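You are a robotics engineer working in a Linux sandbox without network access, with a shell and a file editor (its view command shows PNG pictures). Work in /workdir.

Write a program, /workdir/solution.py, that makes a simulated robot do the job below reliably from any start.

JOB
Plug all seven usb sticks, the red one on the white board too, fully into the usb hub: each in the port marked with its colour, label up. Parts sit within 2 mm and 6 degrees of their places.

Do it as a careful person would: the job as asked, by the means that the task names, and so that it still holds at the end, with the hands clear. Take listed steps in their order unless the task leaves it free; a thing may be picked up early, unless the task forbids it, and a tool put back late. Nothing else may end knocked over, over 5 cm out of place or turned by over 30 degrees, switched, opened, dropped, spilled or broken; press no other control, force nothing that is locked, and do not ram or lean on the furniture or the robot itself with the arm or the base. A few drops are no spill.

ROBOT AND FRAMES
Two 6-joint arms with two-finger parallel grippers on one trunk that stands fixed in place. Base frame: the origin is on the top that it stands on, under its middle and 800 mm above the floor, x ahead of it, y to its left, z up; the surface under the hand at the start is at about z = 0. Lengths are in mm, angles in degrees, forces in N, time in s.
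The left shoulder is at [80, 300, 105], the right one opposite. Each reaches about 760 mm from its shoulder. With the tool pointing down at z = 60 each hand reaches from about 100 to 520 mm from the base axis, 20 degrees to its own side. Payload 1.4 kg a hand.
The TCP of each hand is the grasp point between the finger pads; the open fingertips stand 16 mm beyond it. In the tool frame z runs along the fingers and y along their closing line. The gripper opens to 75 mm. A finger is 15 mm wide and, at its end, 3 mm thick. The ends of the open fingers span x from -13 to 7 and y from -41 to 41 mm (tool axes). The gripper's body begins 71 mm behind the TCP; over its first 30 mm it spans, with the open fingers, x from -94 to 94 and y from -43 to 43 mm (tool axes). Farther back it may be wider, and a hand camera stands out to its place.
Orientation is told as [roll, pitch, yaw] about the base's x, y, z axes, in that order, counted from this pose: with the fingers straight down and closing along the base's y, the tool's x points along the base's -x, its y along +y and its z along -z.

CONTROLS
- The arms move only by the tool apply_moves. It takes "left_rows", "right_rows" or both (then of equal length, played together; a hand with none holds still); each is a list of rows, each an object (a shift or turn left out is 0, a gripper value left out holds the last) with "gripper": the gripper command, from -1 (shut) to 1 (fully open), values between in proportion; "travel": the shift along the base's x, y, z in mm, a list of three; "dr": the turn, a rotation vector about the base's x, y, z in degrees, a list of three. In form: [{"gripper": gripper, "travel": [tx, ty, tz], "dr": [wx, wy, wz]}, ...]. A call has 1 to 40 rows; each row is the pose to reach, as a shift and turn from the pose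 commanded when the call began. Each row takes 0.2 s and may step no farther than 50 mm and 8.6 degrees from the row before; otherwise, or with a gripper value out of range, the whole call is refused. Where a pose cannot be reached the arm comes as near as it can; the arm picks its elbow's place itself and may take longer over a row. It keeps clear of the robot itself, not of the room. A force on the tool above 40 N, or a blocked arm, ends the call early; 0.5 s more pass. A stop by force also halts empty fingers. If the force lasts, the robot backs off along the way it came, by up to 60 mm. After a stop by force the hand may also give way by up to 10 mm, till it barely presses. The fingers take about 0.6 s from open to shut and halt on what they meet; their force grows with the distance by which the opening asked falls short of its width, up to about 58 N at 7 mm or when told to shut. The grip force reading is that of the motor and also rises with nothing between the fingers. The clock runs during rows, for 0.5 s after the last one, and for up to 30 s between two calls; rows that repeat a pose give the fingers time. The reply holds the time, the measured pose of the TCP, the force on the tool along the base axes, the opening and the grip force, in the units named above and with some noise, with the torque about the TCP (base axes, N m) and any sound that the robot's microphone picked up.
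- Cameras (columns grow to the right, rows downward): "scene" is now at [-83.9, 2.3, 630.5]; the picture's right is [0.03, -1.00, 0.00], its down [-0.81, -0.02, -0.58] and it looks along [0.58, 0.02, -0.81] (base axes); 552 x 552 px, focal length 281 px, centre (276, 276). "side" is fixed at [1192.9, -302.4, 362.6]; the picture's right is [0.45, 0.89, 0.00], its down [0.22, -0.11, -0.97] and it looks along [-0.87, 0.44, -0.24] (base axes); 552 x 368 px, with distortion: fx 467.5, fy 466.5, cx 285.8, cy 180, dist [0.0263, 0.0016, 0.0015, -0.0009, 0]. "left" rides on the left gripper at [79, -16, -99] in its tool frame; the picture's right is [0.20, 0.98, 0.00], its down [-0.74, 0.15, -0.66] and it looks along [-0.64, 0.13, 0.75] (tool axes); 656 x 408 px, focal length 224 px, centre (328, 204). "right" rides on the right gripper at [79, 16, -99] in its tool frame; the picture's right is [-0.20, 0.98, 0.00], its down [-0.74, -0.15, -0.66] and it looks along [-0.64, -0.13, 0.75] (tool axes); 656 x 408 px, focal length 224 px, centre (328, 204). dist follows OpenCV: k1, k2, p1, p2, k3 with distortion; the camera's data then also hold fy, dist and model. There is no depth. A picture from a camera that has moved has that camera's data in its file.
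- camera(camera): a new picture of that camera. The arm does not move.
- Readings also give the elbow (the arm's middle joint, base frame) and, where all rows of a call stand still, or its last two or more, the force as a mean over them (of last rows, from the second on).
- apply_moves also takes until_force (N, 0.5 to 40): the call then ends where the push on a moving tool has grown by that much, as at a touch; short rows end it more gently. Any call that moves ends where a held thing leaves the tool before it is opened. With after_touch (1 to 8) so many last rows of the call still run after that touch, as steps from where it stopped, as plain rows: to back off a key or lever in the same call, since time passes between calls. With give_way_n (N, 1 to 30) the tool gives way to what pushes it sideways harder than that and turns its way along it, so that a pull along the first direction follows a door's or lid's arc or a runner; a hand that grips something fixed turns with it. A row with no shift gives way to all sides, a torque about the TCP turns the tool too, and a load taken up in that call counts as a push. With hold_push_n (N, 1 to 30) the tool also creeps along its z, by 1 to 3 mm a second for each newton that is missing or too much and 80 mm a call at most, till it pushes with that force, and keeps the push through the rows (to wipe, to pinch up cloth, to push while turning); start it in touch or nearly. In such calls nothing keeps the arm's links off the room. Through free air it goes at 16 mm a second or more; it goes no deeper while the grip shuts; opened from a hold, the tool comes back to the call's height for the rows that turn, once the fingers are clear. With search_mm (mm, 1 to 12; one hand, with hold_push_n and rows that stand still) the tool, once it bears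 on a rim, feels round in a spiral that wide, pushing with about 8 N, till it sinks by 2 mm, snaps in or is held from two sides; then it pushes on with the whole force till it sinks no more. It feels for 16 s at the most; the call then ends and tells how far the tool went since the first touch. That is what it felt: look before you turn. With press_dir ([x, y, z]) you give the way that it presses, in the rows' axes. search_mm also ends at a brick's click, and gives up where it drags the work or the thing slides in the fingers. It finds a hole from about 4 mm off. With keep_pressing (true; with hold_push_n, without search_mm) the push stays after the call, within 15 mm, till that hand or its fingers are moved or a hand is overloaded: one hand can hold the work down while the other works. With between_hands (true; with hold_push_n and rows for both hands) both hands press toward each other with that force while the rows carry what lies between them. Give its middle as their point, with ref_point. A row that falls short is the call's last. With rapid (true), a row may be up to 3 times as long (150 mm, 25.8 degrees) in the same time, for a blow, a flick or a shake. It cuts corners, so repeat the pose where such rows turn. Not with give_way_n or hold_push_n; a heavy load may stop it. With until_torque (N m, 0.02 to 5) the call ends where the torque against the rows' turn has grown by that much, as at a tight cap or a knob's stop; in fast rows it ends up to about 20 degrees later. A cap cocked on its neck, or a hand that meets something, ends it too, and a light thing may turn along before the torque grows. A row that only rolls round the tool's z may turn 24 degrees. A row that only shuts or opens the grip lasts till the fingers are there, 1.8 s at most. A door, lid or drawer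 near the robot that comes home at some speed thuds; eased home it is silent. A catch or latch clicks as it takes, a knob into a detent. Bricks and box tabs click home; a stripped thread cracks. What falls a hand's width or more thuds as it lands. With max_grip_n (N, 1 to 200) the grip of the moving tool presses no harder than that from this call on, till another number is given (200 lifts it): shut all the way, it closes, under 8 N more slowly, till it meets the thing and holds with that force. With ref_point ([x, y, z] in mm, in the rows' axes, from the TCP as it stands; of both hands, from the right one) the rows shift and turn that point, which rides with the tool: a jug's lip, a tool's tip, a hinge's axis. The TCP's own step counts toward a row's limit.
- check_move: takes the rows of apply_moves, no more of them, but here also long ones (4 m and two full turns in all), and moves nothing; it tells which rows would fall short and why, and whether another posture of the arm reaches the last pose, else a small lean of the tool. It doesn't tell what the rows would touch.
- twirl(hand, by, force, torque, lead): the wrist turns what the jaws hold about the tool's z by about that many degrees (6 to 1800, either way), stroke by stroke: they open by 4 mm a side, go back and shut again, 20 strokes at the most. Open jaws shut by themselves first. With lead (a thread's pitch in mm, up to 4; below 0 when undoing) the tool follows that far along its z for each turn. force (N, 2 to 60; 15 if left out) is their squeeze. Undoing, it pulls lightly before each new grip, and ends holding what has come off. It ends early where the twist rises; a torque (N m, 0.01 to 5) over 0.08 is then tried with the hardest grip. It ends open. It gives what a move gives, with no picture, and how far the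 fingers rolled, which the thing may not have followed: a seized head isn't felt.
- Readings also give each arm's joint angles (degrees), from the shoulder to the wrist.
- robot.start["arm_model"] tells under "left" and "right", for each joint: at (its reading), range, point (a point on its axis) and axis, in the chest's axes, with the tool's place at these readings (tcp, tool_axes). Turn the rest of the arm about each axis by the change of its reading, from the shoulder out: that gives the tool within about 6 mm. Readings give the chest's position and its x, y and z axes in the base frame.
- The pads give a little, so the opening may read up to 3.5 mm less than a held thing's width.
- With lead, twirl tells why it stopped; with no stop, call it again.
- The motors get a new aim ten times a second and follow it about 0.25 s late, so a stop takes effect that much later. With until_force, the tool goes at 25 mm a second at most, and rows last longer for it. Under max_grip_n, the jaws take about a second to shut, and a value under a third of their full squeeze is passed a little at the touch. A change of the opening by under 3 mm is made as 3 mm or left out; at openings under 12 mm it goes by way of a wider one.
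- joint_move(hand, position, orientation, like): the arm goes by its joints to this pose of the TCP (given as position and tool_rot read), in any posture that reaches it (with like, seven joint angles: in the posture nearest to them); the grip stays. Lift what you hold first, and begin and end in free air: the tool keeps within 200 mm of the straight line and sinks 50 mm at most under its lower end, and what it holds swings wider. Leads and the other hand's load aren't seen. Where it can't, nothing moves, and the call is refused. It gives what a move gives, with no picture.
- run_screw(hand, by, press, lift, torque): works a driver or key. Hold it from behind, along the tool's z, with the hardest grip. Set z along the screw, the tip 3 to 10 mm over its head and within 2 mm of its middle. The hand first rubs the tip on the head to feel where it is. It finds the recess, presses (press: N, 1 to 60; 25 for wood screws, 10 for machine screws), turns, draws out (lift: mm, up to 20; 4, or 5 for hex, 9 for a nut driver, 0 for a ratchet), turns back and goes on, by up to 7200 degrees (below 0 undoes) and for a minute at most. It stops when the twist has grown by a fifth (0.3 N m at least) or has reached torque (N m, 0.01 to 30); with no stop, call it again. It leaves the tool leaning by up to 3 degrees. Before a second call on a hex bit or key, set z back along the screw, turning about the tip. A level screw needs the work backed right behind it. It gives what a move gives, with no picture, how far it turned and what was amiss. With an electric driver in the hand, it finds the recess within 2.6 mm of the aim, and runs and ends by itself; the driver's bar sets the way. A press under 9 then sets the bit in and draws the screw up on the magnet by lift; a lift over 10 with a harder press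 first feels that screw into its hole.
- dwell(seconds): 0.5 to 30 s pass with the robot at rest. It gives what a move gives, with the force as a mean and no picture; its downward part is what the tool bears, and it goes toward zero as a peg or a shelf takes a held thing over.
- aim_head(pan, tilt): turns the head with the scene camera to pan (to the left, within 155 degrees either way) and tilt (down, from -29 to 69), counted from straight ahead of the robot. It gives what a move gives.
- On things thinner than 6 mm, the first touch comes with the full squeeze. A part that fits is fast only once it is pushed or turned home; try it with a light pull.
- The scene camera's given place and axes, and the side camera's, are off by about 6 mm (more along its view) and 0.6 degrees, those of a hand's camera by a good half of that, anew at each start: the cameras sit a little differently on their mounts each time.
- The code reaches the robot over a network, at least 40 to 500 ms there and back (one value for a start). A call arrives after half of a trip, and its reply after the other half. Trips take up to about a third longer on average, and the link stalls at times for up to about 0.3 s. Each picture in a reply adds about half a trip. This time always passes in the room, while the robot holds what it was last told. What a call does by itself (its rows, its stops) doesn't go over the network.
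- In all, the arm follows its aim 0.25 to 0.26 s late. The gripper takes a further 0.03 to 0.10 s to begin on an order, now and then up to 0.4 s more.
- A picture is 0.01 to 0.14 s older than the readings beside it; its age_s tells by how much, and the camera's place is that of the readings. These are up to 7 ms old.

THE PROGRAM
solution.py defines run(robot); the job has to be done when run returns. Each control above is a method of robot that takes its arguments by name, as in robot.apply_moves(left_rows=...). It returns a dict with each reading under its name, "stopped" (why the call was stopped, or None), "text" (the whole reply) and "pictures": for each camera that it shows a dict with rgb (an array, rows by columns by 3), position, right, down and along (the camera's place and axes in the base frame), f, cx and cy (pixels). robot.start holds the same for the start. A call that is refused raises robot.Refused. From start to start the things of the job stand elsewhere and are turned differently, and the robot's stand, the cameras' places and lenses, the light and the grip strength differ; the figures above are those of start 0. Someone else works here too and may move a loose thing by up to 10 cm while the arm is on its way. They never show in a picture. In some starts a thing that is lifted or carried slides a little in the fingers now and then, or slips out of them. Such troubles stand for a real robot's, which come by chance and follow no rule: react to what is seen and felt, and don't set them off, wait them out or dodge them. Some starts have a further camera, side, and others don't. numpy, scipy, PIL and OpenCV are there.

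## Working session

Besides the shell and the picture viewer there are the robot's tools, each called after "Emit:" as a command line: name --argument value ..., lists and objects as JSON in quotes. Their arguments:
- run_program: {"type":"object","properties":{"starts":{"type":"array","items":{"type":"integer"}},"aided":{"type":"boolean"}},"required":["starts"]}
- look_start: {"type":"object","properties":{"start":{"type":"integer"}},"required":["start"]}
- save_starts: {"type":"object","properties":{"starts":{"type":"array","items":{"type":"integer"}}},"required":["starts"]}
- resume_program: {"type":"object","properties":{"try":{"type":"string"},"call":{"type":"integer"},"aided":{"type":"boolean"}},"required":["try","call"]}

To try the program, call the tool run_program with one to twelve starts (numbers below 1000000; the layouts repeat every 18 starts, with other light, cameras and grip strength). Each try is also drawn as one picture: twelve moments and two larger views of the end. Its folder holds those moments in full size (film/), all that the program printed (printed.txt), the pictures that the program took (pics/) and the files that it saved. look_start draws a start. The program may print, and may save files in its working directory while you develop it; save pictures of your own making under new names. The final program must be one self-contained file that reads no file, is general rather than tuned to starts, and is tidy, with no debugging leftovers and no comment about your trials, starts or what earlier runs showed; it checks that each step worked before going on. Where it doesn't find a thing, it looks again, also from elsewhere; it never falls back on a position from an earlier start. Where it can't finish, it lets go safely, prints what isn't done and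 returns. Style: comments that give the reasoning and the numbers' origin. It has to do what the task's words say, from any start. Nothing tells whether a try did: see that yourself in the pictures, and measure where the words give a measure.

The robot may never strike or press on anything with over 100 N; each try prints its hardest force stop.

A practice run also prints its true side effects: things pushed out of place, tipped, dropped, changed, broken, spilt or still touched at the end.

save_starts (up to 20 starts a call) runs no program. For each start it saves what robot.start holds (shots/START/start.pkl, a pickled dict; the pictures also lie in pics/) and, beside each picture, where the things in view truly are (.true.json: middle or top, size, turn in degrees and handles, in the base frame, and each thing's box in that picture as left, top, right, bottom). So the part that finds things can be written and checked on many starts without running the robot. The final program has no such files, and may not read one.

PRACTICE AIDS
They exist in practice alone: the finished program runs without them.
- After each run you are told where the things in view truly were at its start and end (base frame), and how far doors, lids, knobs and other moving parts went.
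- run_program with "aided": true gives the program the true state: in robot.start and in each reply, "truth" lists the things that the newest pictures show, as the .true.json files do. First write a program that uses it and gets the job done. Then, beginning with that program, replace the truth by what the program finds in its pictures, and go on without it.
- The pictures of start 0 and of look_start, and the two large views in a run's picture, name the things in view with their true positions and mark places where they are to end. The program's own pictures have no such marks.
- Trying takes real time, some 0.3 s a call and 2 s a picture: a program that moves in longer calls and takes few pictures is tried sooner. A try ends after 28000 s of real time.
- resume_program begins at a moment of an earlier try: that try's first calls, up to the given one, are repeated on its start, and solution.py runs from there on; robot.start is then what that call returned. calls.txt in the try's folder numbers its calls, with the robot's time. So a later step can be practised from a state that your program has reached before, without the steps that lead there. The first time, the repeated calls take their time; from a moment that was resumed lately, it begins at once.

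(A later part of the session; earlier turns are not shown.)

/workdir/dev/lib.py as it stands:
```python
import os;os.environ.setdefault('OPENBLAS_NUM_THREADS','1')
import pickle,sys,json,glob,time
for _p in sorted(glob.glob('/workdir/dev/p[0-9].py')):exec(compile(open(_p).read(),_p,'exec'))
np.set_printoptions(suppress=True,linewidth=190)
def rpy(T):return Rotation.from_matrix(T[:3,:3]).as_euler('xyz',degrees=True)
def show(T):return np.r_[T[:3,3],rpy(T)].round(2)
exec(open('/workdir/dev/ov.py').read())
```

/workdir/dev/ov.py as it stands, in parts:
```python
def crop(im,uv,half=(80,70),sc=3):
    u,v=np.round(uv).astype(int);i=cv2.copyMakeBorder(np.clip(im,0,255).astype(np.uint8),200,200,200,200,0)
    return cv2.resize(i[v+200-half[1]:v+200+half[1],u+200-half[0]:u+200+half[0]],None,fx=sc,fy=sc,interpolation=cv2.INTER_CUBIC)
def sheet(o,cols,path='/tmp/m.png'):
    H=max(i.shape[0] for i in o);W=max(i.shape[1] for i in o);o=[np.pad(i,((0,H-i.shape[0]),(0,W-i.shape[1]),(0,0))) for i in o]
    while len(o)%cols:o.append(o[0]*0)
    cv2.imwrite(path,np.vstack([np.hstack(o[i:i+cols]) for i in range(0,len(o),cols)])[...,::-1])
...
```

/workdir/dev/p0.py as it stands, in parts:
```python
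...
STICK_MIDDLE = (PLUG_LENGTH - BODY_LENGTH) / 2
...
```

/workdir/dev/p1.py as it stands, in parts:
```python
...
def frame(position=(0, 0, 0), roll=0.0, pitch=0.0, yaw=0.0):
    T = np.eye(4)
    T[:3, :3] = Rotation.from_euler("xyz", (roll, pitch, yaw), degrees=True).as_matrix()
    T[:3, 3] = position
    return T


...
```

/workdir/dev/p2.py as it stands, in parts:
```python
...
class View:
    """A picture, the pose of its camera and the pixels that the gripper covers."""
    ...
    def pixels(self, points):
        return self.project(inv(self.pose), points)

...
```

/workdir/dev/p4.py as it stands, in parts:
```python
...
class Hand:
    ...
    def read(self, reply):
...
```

```bash
cd /workdir; cat >> dev/ov.py <<'E'
def loadD():
    D=pickle.load(open('/tmp/D.pkl','rb'))
    def mk(d):
        V=View.__new__(View);V.__dict__.update(d);V.rgb=V.rgb.astype(np.float32);return V
    for s in D:D[s]['views']=[mk(d) for d in D[s]['views']];D[s]['scene']=mk(D[s]['scene'])
    return D
def tpose(t):return frame(t['centre'],yaw=t['yaw']+180)@frame((-STICK_MIDDLE,0,0))
E
cat > /tmp/t6.py <<'E'
exec(open('/workdir/dev/lib.py').read())
D=loadD();o=[]
for k in(0,1):
  for s,d in D.items():
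    vs=[V for V in d['views'] if V.tag=='hover%d'%k]
    if not vs:o.append(np.zeros((240,240,3),np.uint8));continue
    V=vs[-1];o.append(crop(V.rgb,V.pixels(np.array(d['truth'][k]['centre'])),(60,60),2))
for s,d in D.items():
    vs=[V for V in d['views'] if V.tag=='hover1'];V=vs[0];o.append(crop(V.rgb,V.pixels(np.array(d['truth'][1]['centre'])),(60,60),2))
sheet(o,6)
E
python3 /tmp/t6.py
```

```text
(no output)
```

View /tmp/m.png

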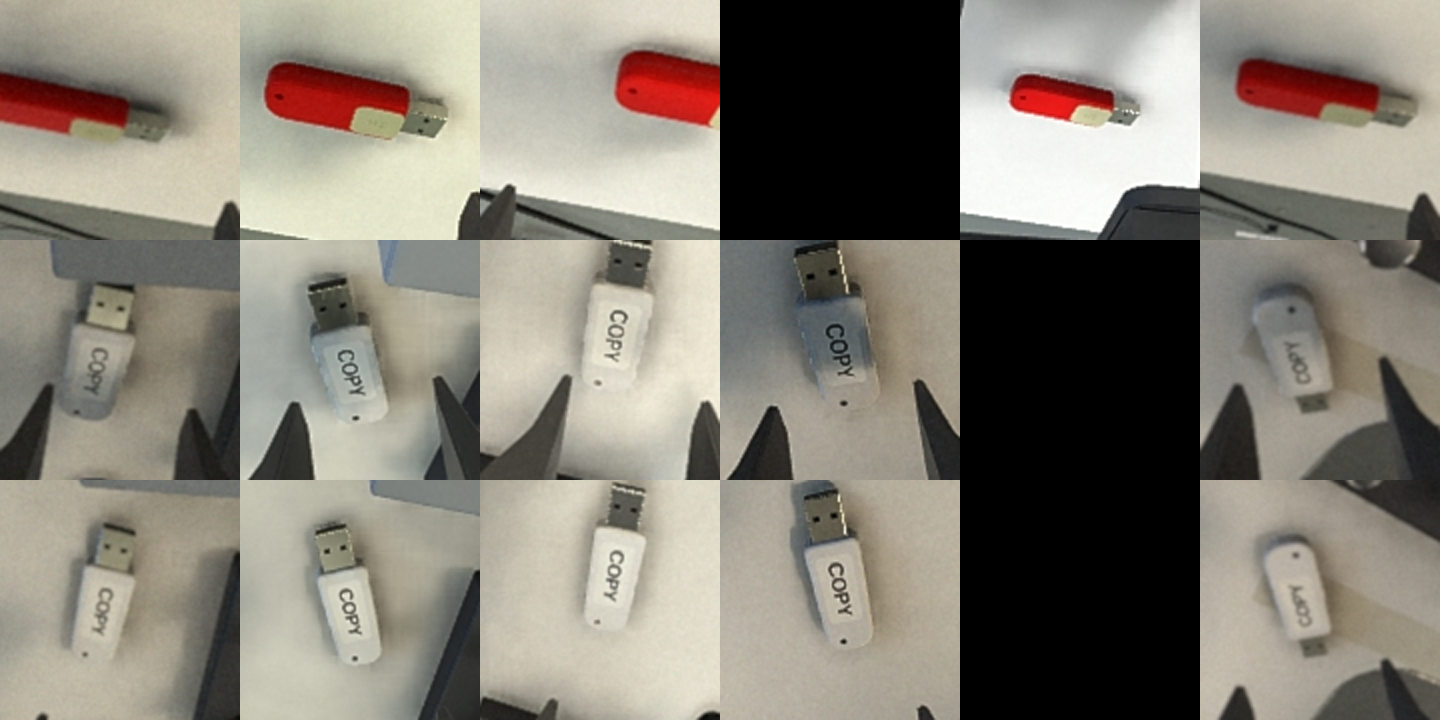

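```bash
cd /workdir; ls -la dev; ls
```

```text
total 152
drwxr-xr-x 2 agent agent  4096 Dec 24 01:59 .
drwxr-xr-x 7 agent agent  4096 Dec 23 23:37 ..
-rw-r--r-- 1 agent agent  1807 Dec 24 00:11 e1.py
-rw-r--r-- 1 agent agent   898 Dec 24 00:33 e2.py
-rw-r--r-- 1 agent agent  1257 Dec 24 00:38 e3.py
-rw-r--r-- 1 agent agent  2233 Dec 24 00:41 e4.py
-rw-r--r-- 1 agent agent  1273 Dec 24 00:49 e5.py
-rw-r--r-- 1 agent agent  3586 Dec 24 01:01 e6.py
-rw-r--r-- 1 agent agent  4018 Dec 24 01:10 e7.py
-rw-r--r-- 1 agent agent  4850 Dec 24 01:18 e8.py
-rw-r--r-- 1 agent agent  1975 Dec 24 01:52 e9.py
-rw-r--r-- 1 agent agent  3580 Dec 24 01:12 ecal.py
-rw-r--r-- 1 agent agent  1792 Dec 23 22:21 h.py
-rw-r--r-- 1 agent agent  3417 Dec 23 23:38 hub0.py
-rw-r--r-- 1 agent agent  5358 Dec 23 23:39 hub1.py
-rw-r--r-- 1 agent agent  2003 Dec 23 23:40 kin0.py
-rw-r--r-- 1 agent agent   405 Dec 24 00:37 lib.py
-rwxr-xr-x 1 agent agent   142 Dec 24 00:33 mk.sh
-rw-r--r-- 1 agent agent   615 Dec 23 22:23 mont.py
-rw-r--r-- 1 agent agent  1913 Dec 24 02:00 ov.py
-rw-r--r-- 1 agent agent  1639 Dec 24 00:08 p0.py
-rw-r--r-- 1 agent agent  5121 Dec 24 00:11 p1.py
-rw-r--r-- 1 agent agent 12725 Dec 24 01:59 p2.py
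-rw-r--r-- 1 agent agent  5905 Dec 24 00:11 p3.py
-rw-r--r-- 1 agent agent  9093 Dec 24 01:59 p4.py
-rw-r--r-- 1 agent agent   887 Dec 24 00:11 rec.py
-rw-r--r-- 1 agent agent  4378 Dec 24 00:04 t_stickgeo.py
-rw-r--r-- 1 agent agent  2347 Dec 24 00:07 t_stickgeo2.py
dev
montage.py
pics
runs
shots
solution.py
start0
```

```bash
cd /workdir/dev; cat p0.py p1.py p2.py
```

```text
"""Plugs seven usb sticks into the ports of their colour."""
import cv2
import numpy as np
from scipy.optimize import least_squares, linear_sum_assignment
from scipy.spatial.transform import Rotation
from scipy.special import ndtr

COLOURS = ("red", "white", "green", "orange", "black", "yellow", "blue")
# Print colours as sRGB, read off the labels and scaled so that white is 1.
TINT = {"red": (0.88, 0.12, 0.12), "white": (1.0, 1.0, 1.0), "green": (0.13, 0.58, 0.22),
        "orange": (0.98, 0.47, 0.11), "black": (0.15, 0.15, 0.16), "yellow": (0.98, 0.77, 0.12),
        "blue": (0.13, 0.29, 0.77)}

# Hub frame: on the table under the middle port, x into the hub, z up. All sizes come from
# a bundle adjustment of hand camera pictures.
PORT_PITCH = 46.0
PORT_Z = 23.0
HUB_SIZE = (51.0, 320.0, 46.0)

# Stick frame: middle of the body's front face, x toward the plug, z toward the label.
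BODY_LENGTH = 43.7
BODY_HALF_WIDTH = 9.45
BODY_HALF_HEIGHT = 4.0
PLUG_LENGTH = 13.2
PLUG_HALF_WIDTH = 5.7
PLUG_HALF_HEIGHT = 2.25
STICK_MIDDLE = (PLUG_LENGTH - BODY_LENGTH) / 2

# One finger in the tool frame as (x, distance outward from its pad, z), measured in pictures
# that one hand took of the other. It is a thin blade that widens toward -x like a wedge.
TIP = np.array([2.0, 0.0, 14.0])
BLADE = np.array([(7, 0, 14), (7, 2.5, 14), (-3, 0, 14), (-3, 2.5, 14),
                  (8, 0, -13), (8, 5.5, -13), (-27, 0, -13), (-27, 3, -13)], float)
SHANK = np.array([(8, 0, -13), (8, 5.5, -13), (-27, 0, -13), (-27, 3, -13), (10, 23, -55),
                  (10, 23, -78), (10, 0, -78), (-50, 0, -38), (-50, 12, -50), (-75, 0, -78)], float)


# ---------------------------------------------------------------------------- geometry

FINGERS_DOWN = np.diag([-1.0, 1.0, -1.0])


def frame(position=(0, 0, 0), roll=0.0, pitch=0.0, yaw=0.0):
    T = np.eye(4)
    T[:3, :3] = Rotation.from_euler("xyz", (roll, pitch, yaw), degrees=True).as_matrix()
    T[:3, 3] = position
    return T


def tool_frame(position, roll=0.0, pitch=0.0, yaw=0.0):
    T = frame(position, roll, pitch, yaw)
    T[:3, :3] = T[:3, :3] @ FINGERS_DOWN
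    return T


def inv(T):
    out = np.eye(4)
    out[:3, :3] = T[:3, :3].T
    out[:3, 3] = -T[:3, :3].T @ T[:3, 3]
    return out


def carry(T, points):
    return np.asarray(points, float) @ T[:3, :3].T + T[:3, 3]


def nudge(x):
    """The frame for a shift (mm) and a rotation vector (degrees)."""
    T = np.eye(4)
    T[:3, :3] = cv2.Rodrigues(np.radians(np.asarray(x[3:6], float)))[0]
    T[:3, 3] = x[:3]
    return T


def turn_of(R):
    return Rotation.from_matrix(R[:3, :3]).as_rotvec(degrees=True)


def offset(T):
    """The inverse of nudge."""
    return np.r_[T[:3, 3], turn_of(T)]


def gap(goal, now):
    """Shift and turn along the base axes that lead from one pose to another."""
    return np.r_[goal[:3, 3] - now[:3, 3], turn_of(goal[:3, :3] @ now[:3, :3].T)]


def moved(T, step):
    """The inverse of gap."""
    out = nudge(np.r_[0, 0, 0, step[3:]]) @ T
    out[:3, 3] = T[:3, 3] + step[:3]
    return out


def heading(T):
    return float(np.degrees(np.arctan2(T[1, 0], T[0, 0])))


def wrap(angle):
    return (angle + 180.0) % 360.0 - 180.0


def raised(T, dz):
    return frame((0, 0, dz)) @ T


def fingers(shape, opening):
    """The corners of a finger part for both fingers, in the tool frame."""
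    half = shape + (0, opening / 2, 0)
    return half, half * (1, -1, 1)


class Chain:
    """An arm's joints, from the model that the robot gives at the start."""

    def __init__(self, model, chest):
        self.used = [i for i, axis in enumerate(model["axis"]) if np.any(axis)]
        self.at = np.array(model["at"])[self.used]
        self.limits = np.array(model["range"])[self.used]
        axes = np.array(model["axis"])[self.used]
        self.axes = axes / np.linalg.norm(axes, axis=1, keepdims=True)
        self.points = np.array(model["point"])[self.used] + chest
        self.tool = frame(np.array(model["tcp"]) + chest)
        self.tool[:3, :3] = Rotation.from_matrix(np.array(model["tool_axes"]).T).as_matrix()
        self.cross = np.array([np.cross(np.eye(3), axis) for axis in self.axes])
        self.foot = self.points[0, :2]

    def forward(self, q):
        """The tool's pose, and a point and the direction of each joint's axis."""
        T = np.eye(4)
        points, axes = np.empty((6, 3)), np.empty((6, 3))
        for i, angle in enumerate(np.radians(q - self.at)):
            points[i] = T[:3, :3] @ self.points[i] + T[:3, 3]
            axes[i] = T[:3, :3] @ self.axes[i]
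            K = self.cross[i]
            step = np.eye(4)
            step[:3, :3] += np.sin(angle) * K + (1 - np.cos(angle)) * K @ K
            step[:3, 3] = self.points[i] - step[:3, :3] @ self.points[i]
            T = T @ step
        return T @ self.tool, points, axes

    def jacobian(self, q):
        """The tool's pose, and its shift (mm) and turn (degrees) for a degree of each joint."""
        T, points, axes = self.forward(q)
        return T, np.vstack([np.radians(np.cross(axes, T[:3, 3] - points)).T, axes.T])

    def solve(self, T, near=None):
        """Joint angles for a tool pose, or None; the joints' limits are not applied."""
        q = np.array(self.at if near is None else near, float)
        if near is None:
            wrist = carry(T, (-44, 0, -170))[:2] - self.foot
            bearing = np.degrees(np.arctan2(wrist[1], wrist[0]))
            q[0] = bearing * self.axes[0, 2]
            q[5] = wrap(heading(T) + 180 - bearing) * np.sign(self.axes[5, 2])
        weight = np.array([1, 1, 1, 4, 4, 4])
        for _ in range(25):
            now, J = self.jacobian(q)
            miss = gap(T, now) * weight
            if np.abs(miss).max() < 0.02:
                return q
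            J = J * weight[:, None]
            step = np.linalg.solve(J.T @ J + 0.02 * np.eye(6), J.T @ miss)
            q += step * min(1.0, 25 / np.abs(step).max())
        return None

    def slack(self, q):
        """How many degrees the tightest joint is from its limit."""
        return -90.0 if q is None else min((q - self.limits[:, 0]).min(), (self.limits[:, 1] - q).min())

    def weight_torques(self, q):
        """Torques (N m) of the links' weights, with masses (kg) usual for an arm of this size."""
        _, points, axes = self.forward(q)
        lumps = ((1, (points[1] + points[2]) / 2, 1.5), (2, (points[2] + points[3]) / 2, 1.0),
                 (3, points[4], 0.45), (5, points[5], 0.9))
        torques = np.zeros(6)
        for last, centre, mass in lumps:
            arm = (centre - points[:last + 1]) / 1000
            torques[:last + 1] += 9.81 * mass * (axes[:last + 1, 1] * arm[:, 0] - axes[:last + 1, 0] * arm[:, 1])
        return torques


# ---------------------------------------------------------------------------- pictures

BLUR = 0.6  # px; the width of an edge in a sharp picture


def camera_pose(picture):
    T = frame(picture["position"])
    axes = np.c_[picture["right"], picture["down"], picture["along"]]
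    T[:3, :3] = Rotation.from_matrix(axes).as_matrix()
    return T


class View:
    """A picture, the pose of its camera and the pixels that the gripper covers."""

    def __init__(self, picture, pose):
        self.rgb = np.asarray(picture["rgb"], np.float32)
        self.f = picture["f"]
        self.centre = np.array([picture["cx"], picture["cy"]]) - 0.5
        self.pose = pose
        self.hidden = np.zeros(self.rgb.shape[:2], np.uint8)

    def project(self, T, points):
        """Pixels of points in a frame whose pose in the camera's frame is T."""
        q = carry(T, points)
        return q[..., :2] / np.maximum(q[..., 2:], 5.0) * self.f + self.centre

    def pixels(self, points):
        return self.project(inv(self.pose), points)

    def rays(self, box):
        u, v = np.meshgrid(np.arange(box[0], box[2]), np.arange(box[1], box[3]))
        return np.stack([(u - self.centre[0]) / self.f, (v - self.centre[1]) / self.f,
                         np.ones(u.shape)], -1)

    def box_round(self, uv, margin=0):
        """The box round some pixels, cut to the picture, or None if little of it is left."""
        low = np.maximum(np.floor(uv.min(0)) - margin, 0).astype(int)
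        high = np.minimum(np.ceil(uv.max(0)) + margin + 1, self.hidden.shape[::-1]).astype(int)
        return (*low, *high) if (high - low).min() > 4 else None

    def hide(self, T, corners, margin):
        hull = cv2.convexHull(np.round(self.project(T, corners)).astype(np.int32))
        cv2.fillConvexPoly(self.hidden, hull, 1)
        cv2.polylines(self.hidden, [hull], True, 1, 2 * margin)

    def flatten(self, z, x_range, y_range, step):
        """The picture laid onto a level plane (rows along x), and where that is valid."""
        x, y = np.meshgrid(np.arange(*x_range, step), np.arange(*y_range, step), indexing="ij")
        uv = self.pixels(np.stack([x, y, np.full(x.shape, z)], -1)).astype(np.float32)
        image = cv2.remap(self.rgb, uv, None, cv2.INTER_LINEAR, borderMode=cv2.BORDER_REPLICATE)
        return image, cv2.remap(1 - self.hidden, uv, None, cv2.INTER_NEAREST) > 0


def cut(image, box):
    return image[box[1]:box[3], box[0]:box[2]]


def on_plane(T, rays, axis, level):
    """Where rays meet a plane of the frame whose pose in the camera's frame is T."""
    back = inv(T)
    d = rays @ back[:3, :3].T
    reach = (level - back[axis, 3]) / np.where(np.abs(d[..., axis]) < 1e-4, 1e-4, d[..., axis])
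    return back[:3, 3] + d * np.abs(reach)[..., None]


def cover(distance, blur):
    """How much of each pixel a shape covers, given the signed distance from its outline."""
    slope = np.hypot(*np.gradient(distance))
    return ndtr(-distance / (np.maximum(slope, 1e-3) * blur))


def rounded_box(x, y, half_x, half_y, radius):
    qx, qy = np.abs(x) - half_x + radius, np.abs(y) - half_y + radius
    return np.hypot(np.maximum(qx, 0), np.maximum(qy, 0)) + np.minimum(np.maximum(qx, qy), 0) - radius


def match_layers(patches, T, spread, prior, rounds):
    """Moves the pose T until drawn layers explain the picture's patches best.

    A patch is (pixel colours, draw), where draw(T) gives one column per layer. The layers'
    colours are solved anew at each step, so light and colour cast do not matter. spread
    (mm, degrees) says how far T may be from the pose prior. Returns the pose, its information
    matrix, and each patch's layer colours and misfit.
    """
    stiffness = np.diag(1 / np.asarray(spread, float) ** 2)
    weights = [np.ones((len(colours), 1)) for colours, _ in patches]
    for _ in range(rounds):
        information, pull, results = np.zeros((6, 6)), np.zeros(6), []
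        for k, (colours, draw) in enumerate(patches):
            layers = draw(T)
            for _ in range(2):
                weighted = layers * weights[k]
                solver = np.linalg.solve(weighted.T @ layers + 1e-3 * np.eye(layers.shape[1]), weighted.T)
                paint = solver @ colours
                rest = colours - layers @ paint
                size = np.sqrt((rest ** 2).mean(1, keepdims=True))
                noise = 1.5 * np.median(size) + 0.02 * colours.std(0).mean() + 0.3
                weights[k] = 1 / (1 + (size / (3 * noise)) ** 2)
            J = []
            for step in 0.02 * np.eye(6):
                change = (draw(T @ nudge(step)) - layers) @ paint / 0.02
                J.append((change - layers @ (solver @ change)).ravel())
            J = np.array(J)
            # Neighbouring pixels and the three channels err together: count one in 30.
            trusted = J * np.repeat(weights[k][:, 0], 3) / (30 * noise ** 2)
            information += trusted @ J.T
            pull += trusted @ rest.ravel()
            results.append((paint, np.sqrt((rest ** 2).mean() / (colours.var(0).mean() + 1e-6))))
        step = np.linalg.solve(information + stiffness, pull - stiffness @ offset(inv(prior) @ T))
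        T = T @ nudge(step)
        if np.abs(step).max() < 0.02:
            break
    return T, information, results


# ---------------------------------------------------------------------------- the hub

class Mark:
    """A printed rectangle with a white rim on the hub's front (normal 0) or top (normal 2)."""

    def __init__(self, centre, normal, half, rim, tint, text):
        self.centre, self.normal, self.half = np.array(centre, float), normal, np.array(half)
        self.rim, self.tint, self.text = rim, np.array(tint), text

    def local(self, T, rays):
        hit = on_plane(T, rays, self.normal, self.centre[self.normal]) - self.centre
        return hit[..., 1], hit[..., 2 - self.normal]

    def layers(self, T, rays):
        a, b = self.local(T, rays)
        blur_a, blur_b = (np.hypot(*np.gradient(c)) * BLUR for c in (a, b))
        shapes = [(ndtr((ha - a) / blur_a) - ndtr((-ha - a) / blur_a))
                  * (ndtr((hb - b) / blur_b) - ndtr((-hb - b) / blur_b))
                  for ha, hb in (self.half, self.half - self.rim)]
        return np.stack([np.ones(a.shape), *shapes, a / 20], -1)

    def window(self, view, T):
        """Box, rays and mask of the pixels round the rim; None if they are mostly unseen."""
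        corners = np.zeros((4, 3))
        corners[:, [1, 2 - self.normal]] = np.array([(1, 1), (1, -1), (-1, -1), (-1, 1)]) * (self.half + 1.9)
        corners += self.centre
        sight = inv(T)[:3, 3] - self.centre
        facing = sight[self.normal] * (self.normal - 1) / np.linalg.norm(sight)
        uv = view.project(T, corners)
        box = view.box_round(uv)
        if facing < 0.2 or box is None or uv.min() < 0 or (uv >= view.hidden.shape[::-1]).any():
            return None
        rays = view.rays(box)
        a, b = np.abs(self.local(T, rays))
        mask = (a < self.half[0] + 1.9) & (b < self.half[1] + 1.9)
        mask &= (a > self.half[0] - self.rim - 1.6) | (b > self.text)
        seen = mask & (cut(view.hidden, box) == 0)
        return (box, rays, seen) if seen.sum() > max(40, 0.7 * mask.sum()) else None


def port_y(colour, order):
    return (3 - order.index(colour)) * PORT_PITCH


def hub_marks(order):
    marks = []
    for colour in order:
        y = port_y(colour, order)
        marks += [Mark((-0.1, y, PORT_Z), 0, (7.24, 3.6), 1.45, (0, 0, 0), -1),
                  Mark((0, y, PORT_Z + 14.0), 0, (17.95, 6.16), 1.29, TINT[colour], 3.6),
                  Mark((14.26, y, PORT_Z + 23.15), 2, (18.14, 9.95), 1.7, TINT[colour], 6.0)]
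    return marks


def mark_scores(view, T, mark, radius):
    """The correlation of a drawn mark with the picture, for shifts up to radius."""
    window = mark.window(view, T)
    if window is None:
        return None
    box, rays, mask = window
    # The hub's grey is about half as bright as the white rims.
    drawn = mark.layers(T, rays)[..., :3] @ np.array([np.full(3, 0.5), np.full(3, 0.5), mark.tint - 1])
    padded = cv2.copyMakeBorder(view.rgb, *[radius] * 4, cv2.BORDER_REPLICATE)
    area = cut(padded, np.array(box) + (0, 0, 2 * radius, 2 * radius))
    scores = cv2.matchTemplate(area, drawn.astype(np.float32), cv2.TM_CCOEFF_NORMED,
                               mask=mask.astype(np.float32))
    return np.clip(np.nan_to_num(scores, posinf=0, neginf=0), 0, 1)


def fit_hub(view, T, marks, radius):
    """The hub's pose in the camera's frame, its information matrix and a score, or None.

    T is a guess that is good to radius pixels. The marks first vote for a common shift and
    turn of the picture, then each finds its own place, and last all rims are fitted at once.
    """
    for radius in (radius, 3):
        found = [(mark, scores) for mark in marks for scores in [mark_scores(view, T, mark, radius)]
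                 if scores is not None]
        if len(found) < 4:
            return None
        centres = np.array([mark.centre for mark, _ in found])
        uv = view.project(T, centres)
        across = (uv - uv.mean(0))[:, ::-1] * (-1, 1)
        widened = [cv2.dilate(scores, np.ones((5, 5))) ** 3 for _, scores in found]
        best = (-1.0, None)
        for twist in np.linspace(-1, 1, 9) * radius / 400:
            for zoom in np.linspace(-1, 1, 5) * radius / 400:
                shifts = twist * across + zoom * (uv - uv.mean(0))
                votes = sum(cv2.warpAffine(w, np.c_[np.eye(2), -shift], w.shape) for w, shift in zip(widened, shifts))
                if votes.max() > best[0]:
                    best = (votes.max(), shifts + cv2.minMaxLoc(votes)[3])
        good, places, score = [], [], 0.0
        for k, ((_, scores), expected) in enumerate(zip(found, best[1])):
            v, u = np.indices(scores.shape)
            _, peak, _, at = cv2.minMaxLoc(scores * (np.hypot(u - expected[0], v - expected[1]) < 4.5))
            if peak > 0.6:
                good.append(k)
                places.append(uv[k] + at - radius)
                score += max(0.0, peak - 0.75)
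        if len(good) < 4:
            return None
        middle = frame(centres[good].mean(0))

        def misses(x):
            moved = T @ middle @ nudge(x) @ inv(middle)
            return np.r_[(view.project(moved, centres[good]) - places).ravel(), x / (10, 10, 10, 2, 2, 2)]

        T = T @ middle @ nudge(least_squares(misses, np.zeros(6), loss="soft_l1").x) @ inv(middle)
    patches = []
    for k in good:
        window = found[k][0].window(view, T)
        if window is not None:
            box, rays, mask = window
            patches.append((cut(view.rgb, box)[mask], lambda P, m=found[k][0], r=rays, s=mask: m.layers(P, r)[s]))
    for _ in range(2):
        if len(patches) < 4:
            return None
        T, information, results = match_layers(patches, T, (10, 10, 10, 2, 2, 2), T, 4)
        patches = [patch for patch, (_, misfit) in zip(patches, results) if misfit < 0.5]
    return (T, information, score) if len(patches) >= 4 else None


def find_hub(view):
    """The hub's rough pose and the order of its colours from a far picture, or None.

    The picture is laid onto the plane of the hub's top. There the hub is a row of seven
    labels, each of another colour, in front of a grey strip that serves to cancel the light.
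    """
    step, corner = 2.0, np.array([60, -450])
    image, _ = view.flatten(HUB_SIZE[2], (corner[0], 560), (corner[1], 450), step)
    mean = np.log(cv2.blur(image, (13, 7)) + 5)
    contrast = mean - np.roll(cv2.blur(mean, (15, 1)), -10, 0)
    # White letters cover 0.2 to 0.5 of a label, and the hub's grey is 0.66 of white.
    tints = np.array([TINT[c] for c in COLOURS], np.float32)[:, None, None]
    scores = np.max([np.exp(-((contrast - np.log((white + (1 - white) * tints) / 0.66)) ** 2).sum(-1) / 0.2)
                     for white in (0.2, 0.35, 0.5)], 0)
    size = scores.shape[:0:-1]
    best = (0.75, None)
    for yaw in np.arange(-15, 16):
        shifts = np.outer((3 - np.arange(7)) * PORT_PITCH / step, frame(yaw=yaw)[1::-1, 1])
        slots = np.array([[cv2.warpAffine(score, np.c_[np.eye(2), -shift], size) for score in scores]
                          for shift in shifts])
        u, v = cv2.minMaxLoc(slots.max(0).sum(0) + slots.max(1).sum(0))[3]
        chosen = linear_sum_assignment(-slots[:, :, v, u])
        score = slots[:, :, v, u][chosen].mean()
        if score > best[0]:
            pose = frame((*(corner + step * np.array([v, u])), 0), yaw=yaw) @ frame((-14.26, 0, 0))
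            best = (score, (pose, tuple(COLOURS[k] for k in chosen[1])))
    return best[1]
```

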